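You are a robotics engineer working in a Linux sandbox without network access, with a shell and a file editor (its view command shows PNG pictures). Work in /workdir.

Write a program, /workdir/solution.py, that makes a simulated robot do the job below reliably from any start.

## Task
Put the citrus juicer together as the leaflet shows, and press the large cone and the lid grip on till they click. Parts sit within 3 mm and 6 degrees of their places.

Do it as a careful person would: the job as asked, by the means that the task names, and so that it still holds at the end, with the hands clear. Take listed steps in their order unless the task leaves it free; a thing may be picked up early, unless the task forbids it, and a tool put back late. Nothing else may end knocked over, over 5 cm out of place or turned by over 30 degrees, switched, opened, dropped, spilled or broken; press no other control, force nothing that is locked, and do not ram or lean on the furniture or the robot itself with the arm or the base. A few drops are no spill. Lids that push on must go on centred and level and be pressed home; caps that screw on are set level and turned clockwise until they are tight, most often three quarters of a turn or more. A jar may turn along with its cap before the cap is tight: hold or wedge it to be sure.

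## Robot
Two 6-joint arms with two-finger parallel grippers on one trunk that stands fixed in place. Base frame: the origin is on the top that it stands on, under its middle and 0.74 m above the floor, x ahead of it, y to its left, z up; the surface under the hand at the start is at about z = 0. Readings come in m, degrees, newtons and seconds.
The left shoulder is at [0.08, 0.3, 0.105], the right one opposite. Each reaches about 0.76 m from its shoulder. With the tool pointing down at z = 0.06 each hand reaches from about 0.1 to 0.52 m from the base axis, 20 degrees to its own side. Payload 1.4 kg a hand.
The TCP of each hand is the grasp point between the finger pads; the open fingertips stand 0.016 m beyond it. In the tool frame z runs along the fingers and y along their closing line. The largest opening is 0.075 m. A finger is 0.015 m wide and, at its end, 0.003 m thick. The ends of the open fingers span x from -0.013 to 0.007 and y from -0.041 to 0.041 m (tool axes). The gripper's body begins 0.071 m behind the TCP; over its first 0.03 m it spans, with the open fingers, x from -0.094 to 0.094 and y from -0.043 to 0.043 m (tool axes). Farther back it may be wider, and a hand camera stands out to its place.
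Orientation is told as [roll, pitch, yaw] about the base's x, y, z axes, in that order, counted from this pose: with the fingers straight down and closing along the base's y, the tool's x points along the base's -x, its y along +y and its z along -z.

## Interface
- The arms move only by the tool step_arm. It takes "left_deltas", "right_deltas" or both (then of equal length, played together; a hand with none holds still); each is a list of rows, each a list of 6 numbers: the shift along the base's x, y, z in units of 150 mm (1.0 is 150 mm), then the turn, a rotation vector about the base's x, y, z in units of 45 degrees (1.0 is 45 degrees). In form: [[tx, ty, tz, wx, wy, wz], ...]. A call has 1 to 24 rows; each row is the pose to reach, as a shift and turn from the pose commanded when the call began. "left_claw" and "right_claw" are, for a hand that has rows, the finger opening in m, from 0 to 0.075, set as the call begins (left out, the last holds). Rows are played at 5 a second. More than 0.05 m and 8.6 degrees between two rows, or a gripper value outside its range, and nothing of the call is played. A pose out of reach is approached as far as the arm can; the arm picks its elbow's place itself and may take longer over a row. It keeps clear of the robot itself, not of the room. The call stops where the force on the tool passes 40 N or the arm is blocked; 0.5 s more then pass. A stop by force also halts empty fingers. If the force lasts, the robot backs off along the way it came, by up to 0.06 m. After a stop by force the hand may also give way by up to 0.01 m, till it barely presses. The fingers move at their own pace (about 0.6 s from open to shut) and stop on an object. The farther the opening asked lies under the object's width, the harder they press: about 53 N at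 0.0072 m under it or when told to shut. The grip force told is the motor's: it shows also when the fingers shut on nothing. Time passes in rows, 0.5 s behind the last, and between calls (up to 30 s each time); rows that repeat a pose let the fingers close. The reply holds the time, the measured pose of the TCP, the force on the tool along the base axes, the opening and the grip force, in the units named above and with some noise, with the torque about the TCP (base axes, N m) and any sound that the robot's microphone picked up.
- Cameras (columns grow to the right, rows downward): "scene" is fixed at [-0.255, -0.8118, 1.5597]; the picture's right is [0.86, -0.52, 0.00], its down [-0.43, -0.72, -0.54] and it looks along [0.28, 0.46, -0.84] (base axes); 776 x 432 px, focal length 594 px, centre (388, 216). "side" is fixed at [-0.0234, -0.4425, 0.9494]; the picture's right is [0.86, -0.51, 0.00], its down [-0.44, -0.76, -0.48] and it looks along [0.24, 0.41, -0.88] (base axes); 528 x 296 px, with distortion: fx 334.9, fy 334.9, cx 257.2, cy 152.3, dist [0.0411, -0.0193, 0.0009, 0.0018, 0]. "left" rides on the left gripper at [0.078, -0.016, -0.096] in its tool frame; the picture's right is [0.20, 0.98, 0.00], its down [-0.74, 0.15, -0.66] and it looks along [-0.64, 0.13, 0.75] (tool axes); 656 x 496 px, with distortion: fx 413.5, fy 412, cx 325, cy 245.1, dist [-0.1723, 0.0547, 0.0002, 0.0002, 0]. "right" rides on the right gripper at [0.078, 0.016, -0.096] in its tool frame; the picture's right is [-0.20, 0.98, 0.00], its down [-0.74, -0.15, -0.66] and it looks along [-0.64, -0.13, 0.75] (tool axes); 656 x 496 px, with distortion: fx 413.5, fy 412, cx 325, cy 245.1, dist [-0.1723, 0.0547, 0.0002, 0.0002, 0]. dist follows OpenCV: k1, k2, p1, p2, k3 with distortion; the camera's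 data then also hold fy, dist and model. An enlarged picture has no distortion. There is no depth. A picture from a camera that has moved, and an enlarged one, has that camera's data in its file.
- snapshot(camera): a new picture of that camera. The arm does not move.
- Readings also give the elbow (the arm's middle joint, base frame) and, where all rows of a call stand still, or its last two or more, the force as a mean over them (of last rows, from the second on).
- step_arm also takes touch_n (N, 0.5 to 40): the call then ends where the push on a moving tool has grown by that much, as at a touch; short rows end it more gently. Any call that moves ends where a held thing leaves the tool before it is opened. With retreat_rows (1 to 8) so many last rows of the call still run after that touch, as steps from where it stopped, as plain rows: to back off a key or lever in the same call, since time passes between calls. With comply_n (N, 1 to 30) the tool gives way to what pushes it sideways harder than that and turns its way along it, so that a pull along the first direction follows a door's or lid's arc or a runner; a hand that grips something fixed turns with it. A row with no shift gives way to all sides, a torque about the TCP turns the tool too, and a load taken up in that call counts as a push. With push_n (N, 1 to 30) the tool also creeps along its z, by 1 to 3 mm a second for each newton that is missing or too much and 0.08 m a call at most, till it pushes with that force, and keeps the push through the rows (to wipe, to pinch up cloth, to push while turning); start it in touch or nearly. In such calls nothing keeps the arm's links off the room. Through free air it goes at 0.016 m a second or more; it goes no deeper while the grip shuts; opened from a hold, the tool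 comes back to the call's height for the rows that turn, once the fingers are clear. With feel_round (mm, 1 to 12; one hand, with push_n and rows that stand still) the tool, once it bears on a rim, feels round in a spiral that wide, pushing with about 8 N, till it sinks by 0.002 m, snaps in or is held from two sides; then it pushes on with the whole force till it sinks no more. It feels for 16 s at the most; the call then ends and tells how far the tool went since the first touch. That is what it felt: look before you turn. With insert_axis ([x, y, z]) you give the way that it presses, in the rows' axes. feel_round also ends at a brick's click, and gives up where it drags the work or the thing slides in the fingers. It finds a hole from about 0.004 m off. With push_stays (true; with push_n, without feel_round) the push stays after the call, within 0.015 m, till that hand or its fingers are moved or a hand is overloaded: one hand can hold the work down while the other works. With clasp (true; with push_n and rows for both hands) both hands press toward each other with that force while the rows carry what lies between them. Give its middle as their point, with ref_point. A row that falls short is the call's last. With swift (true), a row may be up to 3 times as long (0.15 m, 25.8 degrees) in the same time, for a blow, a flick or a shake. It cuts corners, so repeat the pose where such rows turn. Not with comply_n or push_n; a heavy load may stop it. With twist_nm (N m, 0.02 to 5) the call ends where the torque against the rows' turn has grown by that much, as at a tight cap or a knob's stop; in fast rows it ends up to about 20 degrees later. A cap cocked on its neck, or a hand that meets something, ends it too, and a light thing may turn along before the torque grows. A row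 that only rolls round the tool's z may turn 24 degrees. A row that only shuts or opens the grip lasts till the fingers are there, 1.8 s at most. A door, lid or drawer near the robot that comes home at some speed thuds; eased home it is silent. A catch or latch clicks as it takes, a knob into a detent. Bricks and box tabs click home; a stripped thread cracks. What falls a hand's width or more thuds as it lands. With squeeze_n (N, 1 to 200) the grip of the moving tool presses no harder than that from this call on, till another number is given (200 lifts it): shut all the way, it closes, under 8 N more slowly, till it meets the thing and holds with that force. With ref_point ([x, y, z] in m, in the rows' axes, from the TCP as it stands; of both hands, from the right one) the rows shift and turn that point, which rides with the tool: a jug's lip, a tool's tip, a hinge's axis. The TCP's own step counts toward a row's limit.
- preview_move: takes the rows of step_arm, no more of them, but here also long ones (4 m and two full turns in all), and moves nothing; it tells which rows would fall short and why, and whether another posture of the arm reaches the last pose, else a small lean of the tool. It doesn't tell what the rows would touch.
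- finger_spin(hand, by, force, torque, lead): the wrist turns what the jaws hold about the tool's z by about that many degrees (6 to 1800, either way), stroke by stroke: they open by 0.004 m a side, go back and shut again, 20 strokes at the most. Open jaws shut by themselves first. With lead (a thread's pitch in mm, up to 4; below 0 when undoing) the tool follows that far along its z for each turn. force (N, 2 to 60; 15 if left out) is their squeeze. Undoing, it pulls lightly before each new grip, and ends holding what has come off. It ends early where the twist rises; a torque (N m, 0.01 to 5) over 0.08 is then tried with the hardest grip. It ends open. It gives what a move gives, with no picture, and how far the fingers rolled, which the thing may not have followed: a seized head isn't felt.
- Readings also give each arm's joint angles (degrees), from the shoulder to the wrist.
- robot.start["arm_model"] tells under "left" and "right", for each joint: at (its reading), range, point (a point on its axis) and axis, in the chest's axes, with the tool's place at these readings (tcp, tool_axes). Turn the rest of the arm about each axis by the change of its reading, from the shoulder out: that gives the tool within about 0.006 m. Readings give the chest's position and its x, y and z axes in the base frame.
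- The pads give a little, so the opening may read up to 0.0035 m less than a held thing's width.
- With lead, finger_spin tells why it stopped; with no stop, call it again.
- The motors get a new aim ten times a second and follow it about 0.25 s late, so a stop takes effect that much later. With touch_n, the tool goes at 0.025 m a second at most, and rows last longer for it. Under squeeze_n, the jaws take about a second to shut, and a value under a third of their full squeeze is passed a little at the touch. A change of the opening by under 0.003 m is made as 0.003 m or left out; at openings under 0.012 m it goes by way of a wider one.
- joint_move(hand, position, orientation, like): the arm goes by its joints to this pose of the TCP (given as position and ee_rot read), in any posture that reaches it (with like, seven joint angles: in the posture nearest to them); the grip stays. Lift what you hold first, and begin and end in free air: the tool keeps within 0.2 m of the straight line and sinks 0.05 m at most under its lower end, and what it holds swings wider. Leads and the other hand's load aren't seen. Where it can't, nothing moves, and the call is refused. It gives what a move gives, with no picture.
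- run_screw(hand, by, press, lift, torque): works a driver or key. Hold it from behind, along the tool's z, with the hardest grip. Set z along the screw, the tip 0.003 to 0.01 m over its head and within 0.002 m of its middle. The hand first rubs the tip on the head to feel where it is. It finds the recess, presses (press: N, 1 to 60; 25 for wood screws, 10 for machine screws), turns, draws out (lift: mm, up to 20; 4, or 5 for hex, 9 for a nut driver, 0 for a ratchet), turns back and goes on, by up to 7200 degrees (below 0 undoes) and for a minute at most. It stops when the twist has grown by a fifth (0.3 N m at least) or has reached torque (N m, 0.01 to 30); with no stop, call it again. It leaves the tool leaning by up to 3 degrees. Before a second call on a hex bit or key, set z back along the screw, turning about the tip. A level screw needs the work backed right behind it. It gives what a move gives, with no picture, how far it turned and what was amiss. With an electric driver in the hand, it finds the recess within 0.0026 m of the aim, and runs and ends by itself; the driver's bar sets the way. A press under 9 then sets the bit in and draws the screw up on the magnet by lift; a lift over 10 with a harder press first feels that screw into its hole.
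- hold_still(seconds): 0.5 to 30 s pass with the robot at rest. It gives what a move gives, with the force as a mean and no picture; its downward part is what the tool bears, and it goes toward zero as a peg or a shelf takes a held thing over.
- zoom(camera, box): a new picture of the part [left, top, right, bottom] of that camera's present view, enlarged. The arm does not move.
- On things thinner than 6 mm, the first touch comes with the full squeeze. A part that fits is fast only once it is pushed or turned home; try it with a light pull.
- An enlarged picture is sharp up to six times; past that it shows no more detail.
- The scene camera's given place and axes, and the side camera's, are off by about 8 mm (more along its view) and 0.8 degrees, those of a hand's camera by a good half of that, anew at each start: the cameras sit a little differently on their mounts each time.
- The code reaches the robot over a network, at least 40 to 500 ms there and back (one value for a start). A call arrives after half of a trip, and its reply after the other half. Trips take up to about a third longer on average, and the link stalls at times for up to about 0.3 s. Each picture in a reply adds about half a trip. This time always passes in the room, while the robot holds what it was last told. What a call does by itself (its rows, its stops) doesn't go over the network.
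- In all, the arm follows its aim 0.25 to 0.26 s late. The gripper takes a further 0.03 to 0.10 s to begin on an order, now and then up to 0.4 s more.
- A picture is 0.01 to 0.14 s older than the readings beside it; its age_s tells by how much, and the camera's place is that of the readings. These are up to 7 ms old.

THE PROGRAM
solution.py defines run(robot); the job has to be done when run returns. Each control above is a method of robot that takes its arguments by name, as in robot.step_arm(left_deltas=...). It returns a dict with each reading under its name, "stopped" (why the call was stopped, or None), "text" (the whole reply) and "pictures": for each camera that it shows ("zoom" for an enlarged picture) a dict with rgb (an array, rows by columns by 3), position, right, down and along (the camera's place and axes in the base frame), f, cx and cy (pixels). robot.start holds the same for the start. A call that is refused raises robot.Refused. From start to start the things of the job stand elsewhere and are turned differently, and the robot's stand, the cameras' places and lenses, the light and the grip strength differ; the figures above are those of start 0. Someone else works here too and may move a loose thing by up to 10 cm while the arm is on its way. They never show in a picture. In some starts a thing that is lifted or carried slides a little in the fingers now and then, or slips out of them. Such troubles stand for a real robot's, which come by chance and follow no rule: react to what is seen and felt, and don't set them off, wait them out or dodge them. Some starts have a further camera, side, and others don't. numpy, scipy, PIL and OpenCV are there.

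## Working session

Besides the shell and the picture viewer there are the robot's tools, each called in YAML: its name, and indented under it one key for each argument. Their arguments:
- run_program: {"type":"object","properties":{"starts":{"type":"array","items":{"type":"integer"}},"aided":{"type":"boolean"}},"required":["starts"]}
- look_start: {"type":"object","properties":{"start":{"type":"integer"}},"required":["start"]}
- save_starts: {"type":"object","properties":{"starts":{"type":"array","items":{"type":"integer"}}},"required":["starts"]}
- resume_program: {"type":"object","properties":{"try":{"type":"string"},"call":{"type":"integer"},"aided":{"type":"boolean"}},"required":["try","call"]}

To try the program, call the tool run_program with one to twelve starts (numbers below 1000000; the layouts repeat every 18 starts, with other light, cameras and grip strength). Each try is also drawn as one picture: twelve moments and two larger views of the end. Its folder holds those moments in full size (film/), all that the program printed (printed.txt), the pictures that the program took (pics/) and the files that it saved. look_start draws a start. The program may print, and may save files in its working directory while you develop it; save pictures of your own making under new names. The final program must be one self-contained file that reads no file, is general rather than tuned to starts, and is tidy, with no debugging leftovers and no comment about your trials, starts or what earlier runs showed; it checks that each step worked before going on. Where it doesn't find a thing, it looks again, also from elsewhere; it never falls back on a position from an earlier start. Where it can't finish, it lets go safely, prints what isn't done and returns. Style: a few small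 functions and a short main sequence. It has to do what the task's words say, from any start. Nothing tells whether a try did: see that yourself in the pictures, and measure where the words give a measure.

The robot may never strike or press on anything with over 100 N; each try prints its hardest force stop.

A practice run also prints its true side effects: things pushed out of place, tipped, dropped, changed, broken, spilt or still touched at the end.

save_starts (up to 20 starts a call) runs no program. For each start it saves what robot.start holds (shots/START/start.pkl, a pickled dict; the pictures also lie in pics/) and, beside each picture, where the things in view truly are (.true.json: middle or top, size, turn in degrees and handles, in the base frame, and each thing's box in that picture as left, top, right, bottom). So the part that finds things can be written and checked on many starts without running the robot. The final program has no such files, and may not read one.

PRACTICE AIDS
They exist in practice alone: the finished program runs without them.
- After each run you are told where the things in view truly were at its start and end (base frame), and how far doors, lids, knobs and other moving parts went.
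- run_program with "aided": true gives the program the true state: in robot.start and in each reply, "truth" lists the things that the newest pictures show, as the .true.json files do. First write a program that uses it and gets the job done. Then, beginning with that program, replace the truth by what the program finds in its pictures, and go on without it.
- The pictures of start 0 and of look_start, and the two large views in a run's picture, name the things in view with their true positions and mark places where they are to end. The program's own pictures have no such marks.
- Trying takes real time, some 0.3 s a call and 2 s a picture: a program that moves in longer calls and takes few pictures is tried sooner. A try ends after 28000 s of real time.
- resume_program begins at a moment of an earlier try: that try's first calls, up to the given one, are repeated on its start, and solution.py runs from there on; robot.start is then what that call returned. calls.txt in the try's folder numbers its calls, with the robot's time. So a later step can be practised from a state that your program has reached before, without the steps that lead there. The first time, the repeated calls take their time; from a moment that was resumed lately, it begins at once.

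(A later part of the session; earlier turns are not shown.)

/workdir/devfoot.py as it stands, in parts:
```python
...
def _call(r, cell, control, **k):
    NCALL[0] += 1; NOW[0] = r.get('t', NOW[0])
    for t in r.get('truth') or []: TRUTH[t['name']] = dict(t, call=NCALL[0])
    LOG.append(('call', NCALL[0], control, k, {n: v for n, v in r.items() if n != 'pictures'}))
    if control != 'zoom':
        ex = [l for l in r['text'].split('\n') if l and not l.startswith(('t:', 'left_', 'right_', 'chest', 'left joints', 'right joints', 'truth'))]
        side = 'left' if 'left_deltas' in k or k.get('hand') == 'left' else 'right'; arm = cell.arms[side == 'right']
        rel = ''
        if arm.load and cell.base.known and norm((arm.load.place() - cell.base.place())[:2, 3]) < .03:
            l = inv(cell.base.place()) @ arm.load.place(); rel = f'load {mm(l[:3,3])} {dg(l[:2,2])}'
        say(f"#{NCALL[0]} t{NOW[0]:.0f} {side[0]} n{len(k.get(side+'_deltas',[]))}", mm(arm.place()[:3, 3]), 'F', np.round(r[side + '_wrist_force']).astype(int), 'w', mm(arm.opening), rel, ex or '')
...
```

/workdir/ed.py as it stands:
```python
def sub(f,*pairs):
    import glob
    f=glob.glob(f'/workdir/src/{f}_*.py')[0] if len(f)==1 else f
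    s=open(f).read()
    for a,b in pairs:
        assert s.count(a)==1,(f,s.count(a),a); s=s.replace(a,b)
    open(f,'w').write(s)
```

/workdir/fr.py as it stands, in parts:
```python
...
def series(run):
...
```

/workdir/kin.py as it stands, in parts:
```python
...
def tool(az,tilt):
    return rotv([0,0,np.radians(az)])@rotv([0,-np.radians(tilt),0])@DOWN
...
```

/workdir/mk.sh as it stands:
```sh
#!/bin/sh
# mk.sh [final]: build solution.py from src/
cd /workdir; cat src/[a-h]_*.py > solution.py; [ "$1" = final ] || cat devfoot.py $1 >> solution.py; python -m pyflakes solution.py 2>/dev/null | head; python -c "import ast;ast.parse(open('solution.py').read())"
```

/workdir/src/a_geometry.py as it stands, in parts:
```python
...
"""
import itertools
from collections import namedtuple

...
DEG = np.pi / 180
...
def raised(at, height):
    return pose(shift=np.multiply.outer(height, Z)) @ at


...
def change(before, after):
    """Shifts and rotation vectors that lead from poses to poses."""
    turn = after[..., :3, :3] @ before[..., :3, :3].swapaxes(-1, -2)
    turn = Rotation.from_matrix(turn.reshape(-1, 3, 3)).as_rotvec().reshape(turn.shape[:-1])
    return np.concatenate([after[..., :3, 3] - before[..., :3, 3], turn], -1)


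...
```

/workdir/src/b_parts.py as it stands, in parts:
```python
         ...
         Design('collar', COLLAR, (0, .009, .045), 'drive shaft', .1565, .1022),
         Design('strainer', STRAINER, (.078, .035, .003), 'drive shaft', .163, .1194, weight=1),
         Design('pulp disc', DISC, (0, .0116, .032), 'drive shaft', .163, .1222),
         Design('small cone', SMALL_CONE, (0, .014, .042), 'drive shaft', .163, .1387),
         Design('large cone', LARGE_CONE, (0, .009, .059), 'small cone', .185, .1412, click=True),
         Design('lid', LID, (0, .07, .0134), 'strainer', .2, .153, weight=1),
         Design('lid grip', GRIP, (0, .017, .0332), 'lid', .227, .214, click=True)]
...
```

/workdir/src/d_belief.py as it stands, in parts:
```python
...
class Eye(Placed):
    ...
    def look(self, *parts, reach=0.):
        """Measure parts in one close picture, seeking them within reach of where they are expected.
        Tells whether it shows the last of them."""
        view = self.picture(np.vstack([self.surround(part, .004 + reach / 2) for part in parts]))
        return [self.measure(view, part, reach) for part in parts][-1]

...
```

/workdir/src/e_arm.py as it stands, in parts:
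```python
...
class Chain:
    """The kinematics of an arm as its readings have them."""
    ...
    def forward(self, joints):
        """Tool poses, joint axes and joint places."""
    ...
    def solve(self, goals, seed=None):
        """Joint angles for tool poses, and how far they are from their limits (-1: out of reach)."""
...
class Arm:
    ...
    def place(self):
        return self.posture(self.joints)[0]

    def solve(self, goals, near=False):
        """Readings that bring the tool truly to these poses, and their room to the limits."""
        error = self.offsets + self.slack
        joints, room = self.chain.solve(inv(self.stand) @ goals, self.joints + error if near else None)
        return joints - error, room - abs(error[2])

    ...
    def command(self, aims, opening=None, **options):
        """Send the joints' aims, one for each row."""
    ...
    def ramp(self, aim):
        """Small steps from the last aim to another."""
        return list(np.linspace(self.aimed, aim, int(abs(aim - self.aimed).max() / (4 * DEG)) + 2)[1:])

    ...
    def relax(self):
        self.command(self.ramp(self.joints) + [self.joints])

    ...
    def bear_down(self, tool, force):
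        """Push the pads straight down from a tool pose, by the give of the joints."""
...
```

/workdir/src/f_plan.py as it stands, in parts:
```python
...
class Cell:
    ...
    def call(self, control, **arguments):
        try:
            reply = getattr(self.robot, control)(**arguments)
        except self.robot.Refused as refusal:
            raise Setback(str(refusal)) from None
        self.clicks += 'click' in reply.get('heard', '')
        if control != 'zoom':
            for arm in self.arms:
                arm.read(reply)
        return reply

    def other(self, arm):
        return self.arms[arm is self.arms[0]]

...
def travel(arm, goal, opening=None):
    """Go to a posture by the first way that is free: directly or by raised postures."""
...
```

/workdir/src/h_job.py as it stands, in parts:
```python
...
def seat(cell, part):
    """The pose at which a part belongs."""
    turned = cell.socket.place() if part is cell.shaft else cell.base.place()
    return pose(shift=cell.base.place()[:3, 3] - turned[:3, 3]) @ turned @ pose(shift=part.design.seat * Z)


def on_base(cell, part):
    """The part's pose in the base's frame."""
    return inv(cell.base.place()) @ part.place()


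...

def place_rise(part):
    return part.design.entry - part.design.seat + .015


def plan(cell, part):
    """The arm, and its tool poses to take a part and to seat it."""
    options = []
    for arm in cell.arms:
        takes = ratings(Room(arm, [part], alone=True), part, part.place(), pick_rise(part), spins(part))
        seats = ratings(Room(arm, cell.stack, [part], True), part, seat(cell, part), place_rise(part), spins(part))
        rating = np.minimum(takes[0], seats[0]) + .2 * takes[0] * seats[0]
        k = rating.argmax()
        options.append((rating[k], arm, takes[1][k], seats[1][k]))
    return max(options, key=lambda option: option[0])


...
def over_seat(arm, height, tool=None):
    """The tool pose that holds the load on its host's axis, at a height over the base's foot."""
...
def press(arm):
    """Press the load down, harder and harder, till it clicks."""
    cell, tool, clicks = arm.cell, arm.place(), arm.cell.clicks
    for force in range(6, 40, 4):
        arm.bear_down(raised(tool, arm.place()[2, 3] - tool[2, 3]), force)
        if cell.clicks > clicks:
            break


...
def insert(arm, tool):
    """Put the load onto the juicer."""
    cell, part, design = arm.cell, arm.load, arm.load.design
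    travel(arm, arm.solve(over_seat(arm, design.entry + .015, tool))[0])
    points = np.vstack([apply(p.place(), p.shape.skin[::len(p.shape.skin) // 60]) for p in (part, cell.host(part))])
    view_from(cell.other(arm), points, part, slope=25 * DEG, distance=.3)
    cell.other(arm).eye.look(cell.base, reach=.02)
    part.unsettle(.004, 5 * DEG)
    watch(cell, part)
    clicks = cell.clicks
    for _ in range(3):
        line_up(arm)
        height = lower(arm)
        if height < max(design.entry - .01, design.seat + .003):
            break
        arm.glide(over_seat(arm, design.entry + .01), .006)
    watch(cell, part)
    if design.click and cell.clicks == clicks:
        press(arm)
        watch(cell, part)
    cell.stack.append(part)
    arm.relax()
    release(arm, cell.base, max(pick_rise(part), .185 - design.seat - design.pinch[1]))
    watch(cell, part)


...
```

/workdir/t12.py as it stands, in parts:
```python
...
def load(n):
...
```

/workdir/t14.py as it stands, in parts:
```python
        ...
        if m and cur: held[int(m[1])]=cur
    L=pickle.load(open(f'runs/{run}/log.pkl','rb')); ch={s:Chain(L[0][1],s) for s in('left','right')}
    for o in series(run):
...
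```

run_program:
  starts: [15,13]
  aided: true

```text
start 15: the program ran to its end; ended at 722 s after 403 calls; force stops 0; side effects: cj big cone is still touched; picture: runs/016_start15/film.png
truly, at the start (base frame, m): juicer motor base middle [0.384, 0.007, 0.038], turned -21.0 degrees; drive shaft middle [0.253, 0.173, 0.062], turned -87.0 degrees; juice jug middle [0.224, 0.389, 0.051], turned 97.0 degrees; green collar middle [0.332, 0.198, 0.015], turned 7.0 degrees; white strainer middle [0.294, -0.362, 0.028], turned -89.0 degrees; pulp disc middle [0.461, 0.216, 0.017], turned -87.0 degrees; small cone middle [0.106, -0.137, 0.023], turned -118.0 degrees; juicer lid middle [0.439, -0.214, 0.045], turned -89.0 degrees; large cone middle [0.499, 0.42, 0.037], turned 111.0 degrees; lid grip middle [0.452, -0.348, 0.019], turned 39.0 degrees; blue drying board middle [0.37, -0.286, 0.004], turned -89.0 degrees; blue drying board middle [0.365, 0.3, 0.017], turned -87.0 degrees; red napkin middle [0.308, -0.572, 0.021], its own corners [[0.313, -0.552, 0.001], [0.404, -0.596, 0.002], [0.371, -0.49, 0.001], [0.207, -0.534, 0.001]], 33% lying open; juicer leaflet middle [0.674, 0.064, 0.133], turned -89.0 degrees
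truly, at the end (base frame, m): juicer motor base middle [0.384, 0.007, 0.038], turned -21.0 degrees; drive shaft middle [0.385, 0.007, 0.109], turned -135.0 degrees; juice jug middle [0.404, 0.011, 0.098], turned 12.0 degrees; green collar middle [0.384, 0.007, 0.109], turned -13.0 degrees; white strainer middle [0.385, 0.008, 0.14], turned -23.0 degrees; pulp disc middle [0.385, 0.008, 0.132], turned -113.0 degrees; small cone middle [0.385, 0.007, 0.163], turned -74.0 degrees; juicer lid middle [0.439, -0.214, 0.045], turned -89.0 degrees; large cone middle [0.385, 0.007, 0.172], turned 49.0 degrees; lid grip middle [0.452, -0.348, 0.019], turned 39.0 degrees; juicer leaflet middle [0.674, 0.064, 0.133], turned -89.0 degrees; blue drying board middle [0.365, 0.3, 0.017], turned -87.0 degrees; blue drying board middle [0.37, -0.286, 0.004], turned -89.0 degrees
stopped in row 5 (left hand): the arm was blocked; the commanded pose is now the measured one
ile "solution.py", line 1435, in run
    try: _run(robot)
         ~~~~^^^^^^^
  File "solution.py", line 1344, in run
    insert(arm, put)
    ~~~~~~^^^^^^^^^^
  File "solution.py", line 1377, in new
    r = old(*a, **k)
  File "solution.py", line 1322, in insert
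    press(arm)
    ~~~~~^^^^^
  File "solution.py", line 1377, in new
    r = old(*a, **k)
  File "solution.py", line 1291, in press
    arm.bear_down(raised(tool, arm.place()[2, 3] - tool[2, 3]), force)
    ~~~~~~~~~~~~~^^^^^^^^^^^^^^^^^^^^^^^^^^^^^^^^^^^^^^^^^^^^^^^^^^^^^
  File "solution.py", line 849, in bear_down
    self.command(np.linspace(self.aimed, aim, 5)[[1, 2, 3, 4, 4]])
    ~~~~~~~~~~~~^^^^^^^^^^^^^^^^^^^^^^^^^^^^^^^^^^^^^^^^^^^^^^^^^^
  File "solution.py", line 790, in command
    raise Setback(stop)
<run_path>.Setback: stopped in row 5 (left hand): the arm was blocked; the commanded pose is now the measured one

calls 403 t 722.3 cpu 137

start 13: the program ran to its end; ended at 754 s after 461 calls; force stops 0; side effects: cj big cone is still touched; picture: runs/016_start13/film.png
truly, at the start (base frame, m): juicer motor base middle [0.43, 0.009, 0.038], turned -177.0 degrees; drive shaft middle [0.251, 0.165, 0.062], turned -90.0 degrees; juice jug middle [0.289, 0.381, 0.051], turned 33.0 degrees; green collar middle [0.296, 0.187, 0.015], turned -82.0 degrees; white strainer middle [0.284, -0.345, 0.028], turned -92.0 degrees; pulp disc middle [0.461, 0.193, 0.017], turned -90.0 degrees; small cone middle [0.121, -0.13, 0.023], turned -23.0 degrees; juicer lid middle [0.437, -0.205, 0.045], turned -92.0 degrees; large cone middle [0.51, 0.344, 0.037], turned 155.0 degrees; lid grip middle [0.449, -0.437, 0.019], turned -76.0 degrees; blue drying board middle [0.371, 0.284, 0.017], turned -90.0 degrees; blue drying board middle [0.364, -0.273, 0.004], turned -92.0 degrees; red napkin middle [0.308, -0.572, 0.021], its own corners [[0.313, -0.552, 0.001], [0.404, -0.596, 0.002], [0.371, -0.49, 0.001], [0.207, -0.534, 0.001]],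 33% lying open; juicer leaflet middle [0.652, 0.045, 0.133], turned -90.0 degrees
truly, at the end (base frame, m): juicer motor base middle [0.43, 0.009, 0.038], turned -177.0 degrees; drive shaft middle [0.431, 0.008, 0.109], turned -112.0 degrees; juice jug middle [0.44, -0.007, 0.098], turned -56.0 degrees; green collar middle [0.43, 0.008, 0.109], turned -126.0 degrees; white strainer middle [0.43, 0.008, 0.14], turned -46.0 degrees; pulp disc middle [0.43, 0.007, 0.132], turned -119.0 degrees; small cone middle [0.431, 0.007, 0.163], turned 8.0 degrees; juicer lid middle [0.437, -0.205, 0.045], turned -92.0 degrees; large cone middle [0.431, 0.007, 0.172], turned 97.0 degrees; lid grip middle [0.449, -0.437, 0.019], turned -76.0 degrees; juicer leaflet middle [0.652, 0.045, 0.133], turned -90.0 degrees; blue drying board middle [0.371, 0.284, 0.017], turned -90.0 degrees; blue drying board middle [0.364, -0.273, 0.004], turned -92.0 degrees
stopped in row 5 (left hand): the arm was blocked; the commanded pose is now the measured one
ile "solution.py", line 1435, in run
    try: _run(robot)
         ~~~~^^^^^^^
  File "solution.py", line 1344, in run
    insert(arm, put)
    ~~~~~~^^^^^^^^^^
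  File "solution.py", line 1377, in new
    r = old(*a, **k)
  File "solution.py", line 1322, in insert
    press(arm)
    ~~~~~^^^^^
  File "solution.py", line 1377, in new
    r = old(*a, **k)
  File "solution.py", line 1291, in press
    arm.bear_down(raised(tool, arm.place()[2, 3] - tool[2, 3]), force)
    ~~~~~~~~~~~~~^^^^^^^^^^^^^^^^^^^^^^^^^^^^^^^^^^^^^^^^^^^^^^^^^^^^^
  File "solution.py", line 849, in bear_down
    self.command(np.linspace(self.aimed, aim, 5)[[1, 2, 3, 4, 4]])
    ~~~~~~~~~~~~^^^^^^^^^^^^^^^^^^^^^^^^^^^^^^^^^^^^^^^^^^^^^^^^^^
  File "solution.py", line 790, in command
    raise Setback(stop)
<run_path>.Setback: stopped in row 5 (left hand): the arm was blocked; the commanded pose is now the measured one

calls 461 t 753.9 cpu 172
```

```bash
cd /workdir; cat > part.sh <<'E'
#!/bin/sh
# part.sh run "part name" [grep -v] : log of one part from its insert on (FROM=pick to start earlier)
f=$(ls -d runs/$1*)/out.txt
awk -v p="$2" -v from="${FROM:-insert}" '/^== pick/{on=index($0,p)>0; if(on&&from=="pick")go=1; if(!on)go=0} /^== examine/{go=0} on&&/^== insert/{go=1} /^Traceback/{exit} go' $f | grep -Ev "${3:-^$}" | sed -E "s/stopped in row ([0-9]+) \((left|right) hand\): /STOP\1 /; s/; the commanded pose is now the measured one//g; s/\. /  /g; s/ +/ /g; s/\[ /[/g; s/ \]/]/g; s/ n[0-9]+ inn/ inn/; s/ sd [0-9.]+//" | cut -c1-${W:-150}
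E
chmod +x part.sh; ./part.sh 016_start15 "large cone"; ./part.sh 016_start13 "large cone" | sed -n '/== lower/,$p'; for r in 15 13; do grep -B1 -E '^== (examine)' runs/016_start$r/out.txt | grep -o 'p[0-9]* . .*: .* true.*' | sed -E 's/ n[0-9]+ inn.* err/ err/'; done
```

```text
== insert left 
#368 t669 l n14 [495.1 316.8 219.1] F [-1 -1 -2] w 57.0 
#369 t672 l n13 [388.2 15.8 224.3] F [1 0 -1] w 57.0 load [0.1 3.1 205.7] [0.1 0.7] 
#370 t677 r n19 [263.9 -98 280] F [2 -1 2] w 75.0 
 p166 r motor base: NO 0.00 inn [0 0 0.] 0.0 err [7.2 1.3 -0.3] tilt 0.2/0 true [0 0 0.]
 p167 l small cone: ok 0.76 inn [-3.5 0.5 0.7] 0.2 err [9.2 2.4 -1.7] tilt 0.3/0 true [1 0 139.4]
 p167 l large cone: ok 0.80 inn [0 -0 0.4] 0.1 err [9.3 2.2 -1.2] tilt 0.7/1 true [-1 5 206.3]
 p168 r small cone: ok 0.64 inn [1.3 -1.4 3.6] 0.3 err [9.4 2.7 -1.8] tilt 0.3/0 true [1 0 139.4]
 p168 r large cone: ok 0.84 inn [0.4 -0.1 1.6] 0.2 err [9.5 2.7 -1.2] tilt 0.6/1 true [-1 5 206.3]
== line_up left
 p169 l small cone: ok 0.76 inn [-0.1 0 0.2] 0.2 err [9.5 2.7 -1.9] tilt 0.2/0 true [1 0 139.4]
 p169 l large cone: ok 0.80 inn [-0.1 0 0.1] 0.1 err [9.5 2.7 -1.1] tilt 0.7/1 true [-1 5 206.3]
 p170 r small cone: ok 0.65 inn [-0.1 -1.4 2.8] 0.1 err [9.7 2.8 -2] tilt 0.3/0 true [1 0 139.4]
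 p170 r large cone: ok 0.84 inn [0 -0.3 1.1] 0.1 err [9.6 2.9 -1.1] tilt 0.6/1 true [-1 5 206.3]
#376 t681 l n3 [389.6 14.7 205.7] F [4 -2 3] w 57.0 load [1.3 2.3 187] [0.9 -0.3] 
#377 t682 l n2 [391.1 13.8 205.7] F [0 1 -3] w 57.0 load [2.9 1.5 186.9] [0.4 -0.2] 
#378 t684 l n2 [392.2 13.8 208.6] F [0 0 -2] w 57.0 load [4.3 1.5 189.9] [-0 -0.1] 
 p171 l small cone: ok 0.78 inn [-0.5 0.7 -0.1] 0.1 err [9.7 2.8 -2] tilt 0.2/0 true [1 0 139.4]
 p171 l large cone: ok 0.79 inn [-0 0 -0.1] 0.3 err [9.7 3 -1.3] tilt 0.1/0 true [2 1 190.3]
 p172 r small cone: ok 0.69 inn [-0 -0.4 1.2] 0.2 err [9.8 2.8 -2] tilt 0.3/0 true [1 0 139.4]
 p172 r large cone: ok 0.75 inn [-0.2 -0.1 0.8] 0.5 err [9.9 2.9 -1.4] tilt 0.1/0 true [2 1 190.3]
#381 t686 l n2 [390.7 14.4 208.2] F [1 0 -1] w 57.0 load [2.7 2 189.4] [0.2 -0.3] 
#382 t687 l n2 [391.9 13 211.3] F [-1 1 -3] w 57.0 load [4.1 0.6 192.6] [-0.3 0] 
#383 t688 l n2 [392.7 14.9 207.8] F [2 -2 2] w 57.0 load [4.7 2.6 189.1] [0.1 -0.1] 
#384 t689 l n2 [389.6 14 203.7] F [2 -1 1] w 57.0 load [1.4 1.7 184.9] [0.7 -0.4] 
#385 t690 l n2 [391.7 14.8 206.1] F [0 0 -2] w 57.0 load [3.6 2.5 187.4] [0.3 -0.1] 
#386 t691 l n2 [391.4 12.7 206.9] F [2 -1 -1] w 57.0 load [3.5 0.3 188.2] [0.1 0.1] 
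#387 t692 l n2 [391.4 15.2 206.9] F [-1 1 -2] w 57.0 load [3.3 2.9 188.1] [0.4 -0.2] 
== lower left
#388 t694 l n6 [390.1 13.6 188.6] F [3 -3 3] w 57.0 load [1.9 1.4 169.8] [0.6 -0.5] 
#389 t696 l n6 [391.3 13.9 172.5] F [4 -4 2] w 57.0 load [3.2 1.7 153.7] [0.5 -0.3] 
#390 t698 l n6 [390.9 12.1 162.2] F [3 -3 3] w 57.0 load [3.1 -0.2 143.5] [-0.2 0.3] 
#391 t700 l n5 [392.3 13.6 162.2] F [2 -3 6] w 57.0 load [4.7 1.1 143.6] [-1 0.9] 
== wiggle left 
#392 t706 l n24 [392.5 13.4 162.3] F [2 -3 2] w 57.0 load [4.8 1 143.7] [-0.7 0.7] 
#393 t707 l n5 [391.6 11.7 161.3] F [0 1 6] w 57.0 load [4.1 -0.8 142.7] [-1 0.8] 
 p173 l small cone: ok 0.77 inn [-1.1 0.8 0.3] 0.2 err [9.7 2.7 -1.9] tilt 0.3/0 true [1 0 139.4]
 p173 l large cone: ok 0.72 inn [-0 -0 -0.4] 0.4 err [10.1 2.3 -1.9] tilt 1.1/1 true [1 0 143.3]
 p174 r small cone: ok 0.51 inn [-0 0.5 0.5] 0.3 err [9.7 2.7 -1.9] tilt 0.3/0 true [1 0 139.4]
 p174 r large cone: ok 0.73 inn [0.5 0.3 0.3] 0.2 err [10 2.6 -1.6] tilt 1.1/1 true [1 0 143.3]
== press left
#396 t710 l n5 [391.6 13.7 160] F [0 1 9] w 57.0 load [3.7 1.5 141.4] [-0.7 0.3] 
#397 t712 l n5 [391.8 14.8 158.9] F [0 0 13] w 57.0 load [3.9 2.7 140.3] [-0.6 0.1] 
#398 t714 l n5 [390.2 15.1 157.2] F [-1 2 15] w 57.0 load [2.3 2.9 138.7] [-0.6 -0] 
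#399 t716 l n5 [389.5 16.3 154.4] F [-1 0 20] w 57.0 load [1.4 4.3 135.8] [-0.3 -0.4] 
#400 t717 l n5 [390.1 17.2 149.1] F [0 -1 24] w 57.0 load [1.8 5.3 130.4] [0.1 -0.8] ['heard: snap']
#401 t719 l n5 [390.1 17.6 147.8] F [0 0 30] w 57.0 load [1.9 5.7 129.2] [-0.3 -0.5] 
#402 t721 l n5 [389.8 17.3 146.8] F [1 -1 35] w 57.0 load [1.6 5.4 128.2] [-0.2 -0.7] 
#403 t722 l n5 [391.3 13.2 159.1] F [0 0 1] w 57.0 load [3.8 0.7 140.6] [-1.8 1.1] ['stops so far: 1', 'STOP5 the arm was blocked']
!! SETBACK STOP5 the arm was blocked
== lower left
#447 t730 l n6 [424.9 14.2 190.4] F [5 -2 2] w 57.2 load [2 0.4 171.3] [1 -1.] 
#448 t731 l n6 [423.9 14.5 170.1] F [5 -3 3] w 57.2 load [1.1 0.7 151] [1 -0.6] 
#449 t733 l n6 [425.3 12.8 162.8] F [3 -2 4] w 57.2 load [2.8 -1.4 143.9] [-0.5 0.3] 
#450 t735 l n5 [427.4 13.7 162.2] F [2 -2 7] w 57.2 load [5.1 -0.7 143.4] [-0.9 0.8] 
== wiggle left 
#451 t740 l n24 [427.4 13.9 162.5] F [2 -3 2] w 57.2 load [5 -0.5 143.7] [-0.8 0.7] 
#452 t742 l n5 [426.5 11.7 161.7] F [1 0 8] w 57.2 load [4 -2.7 142.9] [-0.9 0.8] 
 p199 l small cone: ok 0.76 inn [-1.8 1 0.5] 0.4 err [-0.2 1.8 -0.4] tilt 0.3/0 true [1 -2 139.4]
 p199 l large cone: ok 0.67 inn [-0 -0 -0.4] 1.1 err [-0.3 1.2 -0.7] tilt 1.4/1 true [2 -2 143.3]
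 p200 r small cone: ok 0.68 inn [-1.6 1.1 0.6] 0.2 err [-0.1 1.8 -0.4] tilt 0.2/0 true [1 -2 139.4]
 p200 r large cone: ok 0.72 inn [0.1 0.4 0.6] 0.4 err [-0.3 1.3 -0.4] tilt 1.3/1 true [2 -2 143.3]
== press left
#455 t744 l n5 [426.6 14.2 159.5] F [0 0 9] w 57.2 load [4 -0 140.7] [-0.6 0.6] 
#456 t746 l n5 [425.4 13.9 158.4] F [0 -1 14] w 57.2 load [2.8 -0.2 139.6] [-0.5 0.4] 
#457 t747 l n5 [424.5 14.9 156.7] F [-1 0 17] w 57.2 load [1.8 1 137.8] [-0.2 0.1] 
#458 t749 l n5 [423.4 16 153.4] F [1 -1 21] w 57.2 load [0.7 2.2 134.5] [0.2 -0.2] 
#459 t751 l n5 [423.2 16.1 147.9] F [1 -2 24] w 57.2 load [0.5 2.4 128.9] [0.4 -0.4] 
#460 t752 l n5 [422.6 16.2 145.7] F [-1 0 29] w 57.2 load [-0.1 2.6 126.8] [0.3 -0.4] ['heard: snap']
#461 t754 l n5 [426.4 13.7 159.4] F [0 -1 3] w 57.2 load [4.1 -0.7 140.8] [-1.6 1.3] ['stops so far: 1', 'STOP5 the arm was blocked']
!! SETBACK STOP5 the arm was blocked
p75 r drive shaft: ok 0.70 err [5.8 0.3 0.2] tilt 0.7/1 true [ 0.   0.  54.5] yaw -20.6/-142.0
p92 r jug: ok 0.42 err [ 5.4  0.8 -0.8] tilt 0.3/0 true [ 1.4  0.  55.2]
p108 r collar: ok 0.73 err [ 6.4  1.6 -1.5] tilt 0.6/0 true [  0.    0.  102.1]
p124 r strainer: ok 0.65 err [ 6.6  1.5 -0.9] tilt 0.2/0 true [  1.    0.  119.5]
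p140 r pulp disc: ok 0.67 err [ 6.7  2.4 -1. ] tilt 0.3/0 true [  1.   -1.  123.2]
p160 r small cone: ok 0.68 err [10.   3.1 -2. ] tilt 0.2/0 true [  1.    0.  139.4]
p105 r drive shaft: ok 0.69 err [-2.   0.2  1.9] tilt 0.4/0 true [ 0.   0.  54.5] yaw 3.6/-121.0
p122 r jug: ok 0.46 err [-2.1  0.9  0.8] tilt 0.5/0 true [ 1.1 -1.4 55.2]
p138 r collar: ok 0.75 err [-2.7 -0.2 -0.7] tilt 0.5/0 true [  1.   -1.  102.1]
p154 r strainer: ok 0.58 err [-1.4 -0.   0.3] tilt 0.1/0 true [  0.    0.  119.5]
p170 r pulp disc: ok 0.78 err [-1.   0.6  0.5] tilt 0.3/0 true [ -1.   -2.  123.2]
p186 r small cone: ok 0.72 err [ 1.9  2.3 -0.2] tilt 0.3/0 true [ -1.   -2.  139.4]
```

```bash
cd /workdir; cat > /tmp/a.py <<'E'
import os; os.chdir('/workdir'); import sys; sys.path.insert(0,'.')
from fr import *
np.set_printoptions(precision=1)
for run,a in (('016_start15',396),('016_start13',455)):
  L=pickle.load(open(f'runs/{run}/log.pkl','rb')); ch=Chain(L[0][1],'left'); prev=None
  for o in series(run):
    if a<=o['n'] and o['s']=='left':
        d=change(ch.forward(o['q1'])[0],ch.forward(o['c1'])[0]); rows=np.array(o['k']['left_deltas'])[-1]*np.repeat([150,45],3)
        print(o['n'],'q',o['q1']/DEG,'lead',(o['c1']-o['q1'])/DEG,'mm',d[:3]*1e3,'deg',round(norm(d[3:])/DEG,1),o['F'], rows if o['stop'] else '')
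print(o['text'][:900]); print([e[4].get('left_grasp_force') for e in L if e[0]=='call'][-12:])
E
python /tmp/a.py; grep -c . runs/016_start15/out.txt; grep -h heard runs/016_start1*/out.txt | cut -c1-140
```

```text
396 q [40.1 17.  79.7 52.5 83.8 -5.2] lead [ 0.   2.5  2.4  3.5  0.8 -0.1] mm [-15.   15.7 -35. ] deg 8.4 [0.4, 1.0, 8.9] 
397 q [40.  17.  79.8 52.5 83.9 -5.3] lead [ 0.1  3.6  3.4  5.5  1.2 -0.1] mm [-24.1  23.8 -49.1] deg 12.5 [0.5, -0.3, 13.2] 
398 q [40.1 16.8 80.6 52.2 84.  -5.2] lead [-0.   5.1  3.9  7.7  1.4 -0.2] mm [-32.1  32.8 -61.9] deg 16.7 [-1.1, 1.5, 14.7] 
399 q [40.1 16.7 81.1 52.  84.1 -5.3] lead [-0.   6.2  4.8  9.5  1.6 -0.3] mm [-41.6  41.3 -72.8] deg 20.6 [-0.9, -0.2, 20.2] 
400 q [40.  17.2 81.6 51.8 84.2 -5.3] lead [ 0.1  6.9  6.1 11.2  1.8 -0.3] mm [-52.9  50.8 -81.3] deg 24.3 [0.5, -1.4, 24.0] 
401 q [40.  16.7 82.6 50.8 84.2 -5.4] lead [ 0.2  8.5  7.4 13.1  2.2 -0.3] mm [-64.7  61.4 -94.7] deg 29.0 [-0.5, 0.1, 29.6] 
402 q [40.1 16.8 82.6 50.9 84.3 -5.4] lead [ 0.   9.5  8.7 14.8  2.3 -0.4] mm [ -75.5   72.4 -103.1] deg 33.1 [0.9, -1.1, 34.9] 
403 q [40.1 15.7 82.1 50.1 83.8 -5.2] lead [0. 0. 0. 0. 0. 0.] mm [0. 0. 0.] deg 0.0 [-0.3, -0.2, 1.0] [-11.2  10.7  -7.8   3.    3.1  -0.1]
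455 q [37.5 19.  78.7 44.6 85.7 -4.6] lead [0.2 2.6 2.3 4.7 0.6 0.1] mm [-19.7  15.5 -41.5] deg 9.7 [0.4, -0.4, 9.2] 
456 q [37.7 19.  78.9 44.6 85.9 -4.5] lead [-0.   3.9  3.5  7.1  0.8  0. ] mm [-30.3  26.2 -60.5] deg 14.6 [0.5, -0.9, 13.7] 
457 q [37.6 19.1 78.9 45.  85.9 -4.7] lead [0.  5.1 4.9 9.2 1.1 0.1] mm [-42.   36.2 -76.4] deg 19.2 [-0.6, -0.1, 16.9] 
458 q [37.6 19.1 79.6 44.8 85.8 -4.7] lead [ 0.1  6.4  5.7 11.8  1.4  0.1] mm [-54.5  46.3 -89.5] deg 23.9 [1.0, -0.6, 21.1] 
459 q [37.6 19.2 80.5 44.  85.9 -4.7] lead [ 0.1  7.5  6.6 14.6  1.5  0.1] mm [ -69.    58.  -100.1] deg 28.8 [1.2, -1.7, 24.2] 
460 q [37.7 19.  81.3 43.4 85.9 -4.7] lead [-0.   8.9  8.3 16.6  1.6  0.1] mm [ -84.    70.6 -114.3] deg 33.9 [-1.2, 0.2, 28.7] 
461 q [37.6 18.  80.6 42.6 86.  -4.6] lead [0. 0. 0. 0. 0. 0.] mm [0. 0. 0.] deg 0.0 [0.1, -0.6, 2.6] [-15.2  12.4 -11.1   3.3   3.9  -0. ]
t: 753.9
left_position: [0.4266, 0.0074, 0.1644]
left_ee_rot: [-0.3, -39.0, -43.5]
left_wrist_force: [0.1, -0.6, 2.6]
left_torque: [0.1, 0.07, 0.04]
left_grip_width: 0.0572
left_grasp_force: 56.6
left_joint angles: [37.6, 17.9, 0.0, 80.6, 42.6, 86.0, -4.6]
left_elbow: [0.14, 0.238, 0.356]
right_position: [0.3021, -0.0912, 0.2792]
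right_ee_rot: [3.6, -50.7, 36.6]
right_wrist_force: [0.2, -0.1, 0.2]
right_torque: [0.0, 0.0, 0.03]
right_grip_width: 0.0749
right_grasp_force: 0.0
right_joint angles: [40.0, -18.9, 0.0, 96.8, 51.4, 89.1, 2.2]
right_elbow: [0.0101, -0.3419, 0.355]
left joints allow a turn about the tool's z of: [110.0, -120.0]
chest position: [-0.0, 0.0001, 0.1051]
chest axes: [[1.0, 0.0, 0.0], [0.0, 1.0, 0.0], [0.0, 0.0, 1.0]]
stops so far: 1
stopped in row 5 (left hand): the arm was blocked; the commanded pose is now the measured one
[56.3, 56.4, 57.1, None, None, 56.6, 56.4, 56.6, 56.7, 56.7, 56.6, 56.6]
592
#460 t752 l n5 [422.6  16.2 145.7] F [-1  0 29] w 57.2 load [ -0.1   2.6 126.8] [ 0.3 -0.4] ['heard: snap']
#400 t717 l n5 [390.1  17.2 149.1] F [ 0 -1 24] w 57.0 load [  1.8   5.3 130.4] [ 0.1 -0.8] ['heard: snap']
```

```bash
cd /workdir; python - <<'E'
from ed import sub
sub('b',(".163, .1194,",".163, .1195,"),(".163, .1222)",".163, .1232)"),(".163, .1387)",".163, .1394)"),(".185, .1412,",".185, .1433,"),("'strainer', .2, .153,","'strainer', .161, .153,"))
sub('f',("self.clicks += 'click' in reply.get('heard', '')","self.clicks += any(sound in reply.get('heard', '') for sound in ('snap', 'click'))"))
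sub('e',("""        self.command(np.linspace(self.aimed, aim, 5)[[1, 2, 3, 4, 4]])
""","""        self.command(self.ramp(aim) + [aim])
"""),
("""        return list(np.linspace(self.aimed, aim, int(abs(aim - self.aimed).max() / (4 * DEG)) + 2)[1:])""",
"""        return list(np.linspace(self.aimed, aim, int(abs(aim - self.aimed).sum() / (4 * DEG)) + 2)[1:])"""))
sub('h',("""    for force in range(6, 40, 4):
        arm.bear_down(raised(tool, arm.place()[2, 3] - tool[2, 3]), force)
        if cell.clicks > clicks:
            break
""","""    for force in range(10, 45, 4):
        with contextlib.suppress(Setback):
            arm.bear_down(raised(tool, arm.place()[2, 3] - tool[2, 3]), force)
        if cell.clicks > clicks or not arm.load:
            break
    arm.relax()
"""),
("""    travel(arm, arm.solve(over_seat(arm, design.entry + .015, tool))[0])
""","""    travel(arm, arm.solve(over_seat(arm, design.seat + place_rise(cell, part), tool))[0])
"""),
("""def place_rise(part):
    return part.design.entry - part.design.seat + .015
""","""def place_rise(cell, part):
    return max(on_base(cell, p)[2, 3] + p.shape.height for p in cell.stack) + .015 - part.design.seat
"""),
("part, seat(cell, part), place_rise(part),","part, seat(cell, part), place_rise(cell, part),"),
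("""    cell.other(arm).eye.look(cell.base, reach=.02)
""","""    cell.other(arm).eye.look(max(cell.stack, key=lambda p: p.shape.radius * (not p.shape.clear)), reach=.02)
"""))
sub('a',("import itertools\n","import contextlib\nimport itertools\n"))
E
./mk.sh
```

```text
(no output)
```

run_program:
  starts: [15,13]
  aided: true

```text
start 15: the program ran to its end; ended at 1096 s after 639 calls; force stops 0; side effects: none; picture: runs/017_start15/film.png
truly, at the start (base frame, m): juicer motor base middle [0.384, 0.007, 0.038], turned -21.0 degrees; drive shaft middle [0.253, 0.173, 0.062], turned -87.0 degrees; juice jug middle [0.224, 0.389, 0.051], turned 97.0 degrees; green collar middle [0.332, 0.198, 0.015], turned 7.0 degrees; white strainer middle [0.294, -0.362, 0.028], turned -89.0 degrees; pulp disc middle [0.461, 0.216, 0.017], turned -87.0 degrees; small cone middle [0.106, -0.137, 0.023], turned -118.0 degrees; juicer lid middle [0.439, -0.214, 0.045], turned -89.0 degrees; large cone middle [0.499, 0.42, 0.037], turned 111.0 degrees; lid grip middle [0.452, -0.348, 0.019], turned 39.0 degrees; blue drying board middle [0.37, -0.286, 0.004], turned -89.0 degrees; blue drying board middle [0.365, 0.3, 0.017], turned -87.0 degrees; red napkin middle [0.308, -0.572, 0.021], its own corners [[0.313, -0.552, 0.001], [0.404, -0.596, 0.002], [0.371, -0.49, 0.001], [0.207, -0.534, 0.001]], 33% lying open; juicer leaflet middle [0.674, 0.064, 0.133], turned -89.0 degrees
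truly, at the end (base frame, m): juicer motor base middle [0.384, 0.007, 0.038], turned -21.0 degrees; drive shaft middle [0.386, 0.008, 0.109], turned -83.0 degrees; juice jug middle [0.403, 0.013, 0.098], turned 16.0 degrees; green collar middle [0.385, 0.008, 0.109], turned -30.0 degrees; white strainer middle [0.386, 0.008, 0.14], turned -33.0 degrees; pulp disc middle [0.386, 0.009, 0.132], turned -108.0 degrees; small cone middle [0.387, 0.008, 0.163], turned -84.0 degrees; juicer lid middle [0.39, 0.021, 0.194], turned -64.0 degrees; large cone middle [0.387, 0.008, 0.172], turned 59.0 degrees; lid grip middle [0.319, 0.076, 0.016], turned 145.0 degrees; blue drying board middle [0.366, 0.3, 0.017], turned -87.0 degrees; blue drying board middle [0.37, -0.286, 0.004], turned -89.0 degrees; red napkin middle [0.308, -0.572, 0.021], its own corners [[0.313, -0.552, 0.001], [0.404, -0.596, 0.002], [0.371, -0.49, 0.001], [0.207, -0.534, 0.001]], 33% lying open
the collar is not where it was
the small cone slipped out
the fingers missed the lid
!! SETBACK the collar is not where it was
!! SETBACK the small cone slipped out
!! SETBACK the fingers missed the lid
!! SETBACK stopped in row 3 (right hand): the arm was blocked; the commanded pose is now the measured one
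!! SETBACK stopped in row 13 (right hand): the arm was blocked; the commanded pose is now the measured one
!! SETBACK stopped in row 13 (right hand): the arm was blocked; the commanded pose is now the measured one
calls 639 t 1096.3 cpu 170

start 13: the program ran to its end; ended at 921 s after 570 calls; force stops 0; side effects: none; picture: runs/017_start13/film.png
truly, at the start (base frame, m): juicer motor base middle [0.43, 0.009, 0.038], turned -177.0 degrees; drive shaft middle [0.251, 0.165, 0.062], turned -90.0 degrees; juice jug middle [0.289, 0.381, 0.051], turned 33.0 degrees; green collar middle [0.296, 0.187, 0.015], turned -82.0 degrees; white strainer middle [0.284, -0.345, 0.028], turned -92.0 degrees; pulp disc middle [0.461, 0.193, 0.017], turned -90.0 degrees; small cone middle [0.121, -0.13, 0.023], turned -23.0 degrees; juicer lid middle [0.437, -0.205, 0.045], turned -92.0 degrees; large cone middle [0.51, 0.344, 0.037], turned 155.0 degrees; lid grip middle [0.449, -0.437, 0.019], turned -76.0 degrees; blue drying board middle [0.371, 0.284, 0.017], turned -90.0 degrees; blue drying board middle [0.364, -0.273, 0.004], turned -92.0 degrees; red napkin middle [0.308, -0.572, 0.021], its own corners [[0.313, -0.552, 0.001], [0.404, -0.596, 0.002], [0.371, -0.49, 0.001], [0.207, -0.534, 0.001]], 33% lying open; juicer leaflet middle [0.652, 0.045, 0.133], turned -90.0 degrees
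truly, at the end (base frame, m): juicer motor base middle [0.43, 0.009, 0.038], turned -177.0 degrees; drive shaft middle [0.431, 0.009, 0.109], turned -113.0 degrees; juice jug middle [0.444, -0.003, 0.098], turned -43.0 degrees; green collar middle [0.43, 0.009, 0.109], turned -118.0 degrees; white strainer middle [0.43, 0.009, 0.14], turned -44.0 degrees; pulp disc middle [0.43, 0.009, 0.132], turned -129.0 degrees; small cone middle [0.431, 0.008, 0.163], turned 7.0 degrees; juicer lid middle [0.43, 0.01, 0.19], turned -60.0 degrees; large cone middle [0.431, 0.008, 0.172], turned 94.0 degrees; lid grip middle [0.43, 0.01, 0.225], turned -14.0 degrees; blue drying board middle [0.371, 0.284, 0.017], turned -90.0 degrees; blue drying board middle [0.364, -0.273, 0.004], turned -92.0 degrees; red napkin middle [0.308, -0.572, 0.021], its own corners [[0.313, -0.552, 0.001], [0.404, -0.596, 0.002], [0.371, -0.49, 0.001], [0.207, -0.534, 0.001]], 33% lying open

calls 570 t 921.0 cpu 181
```

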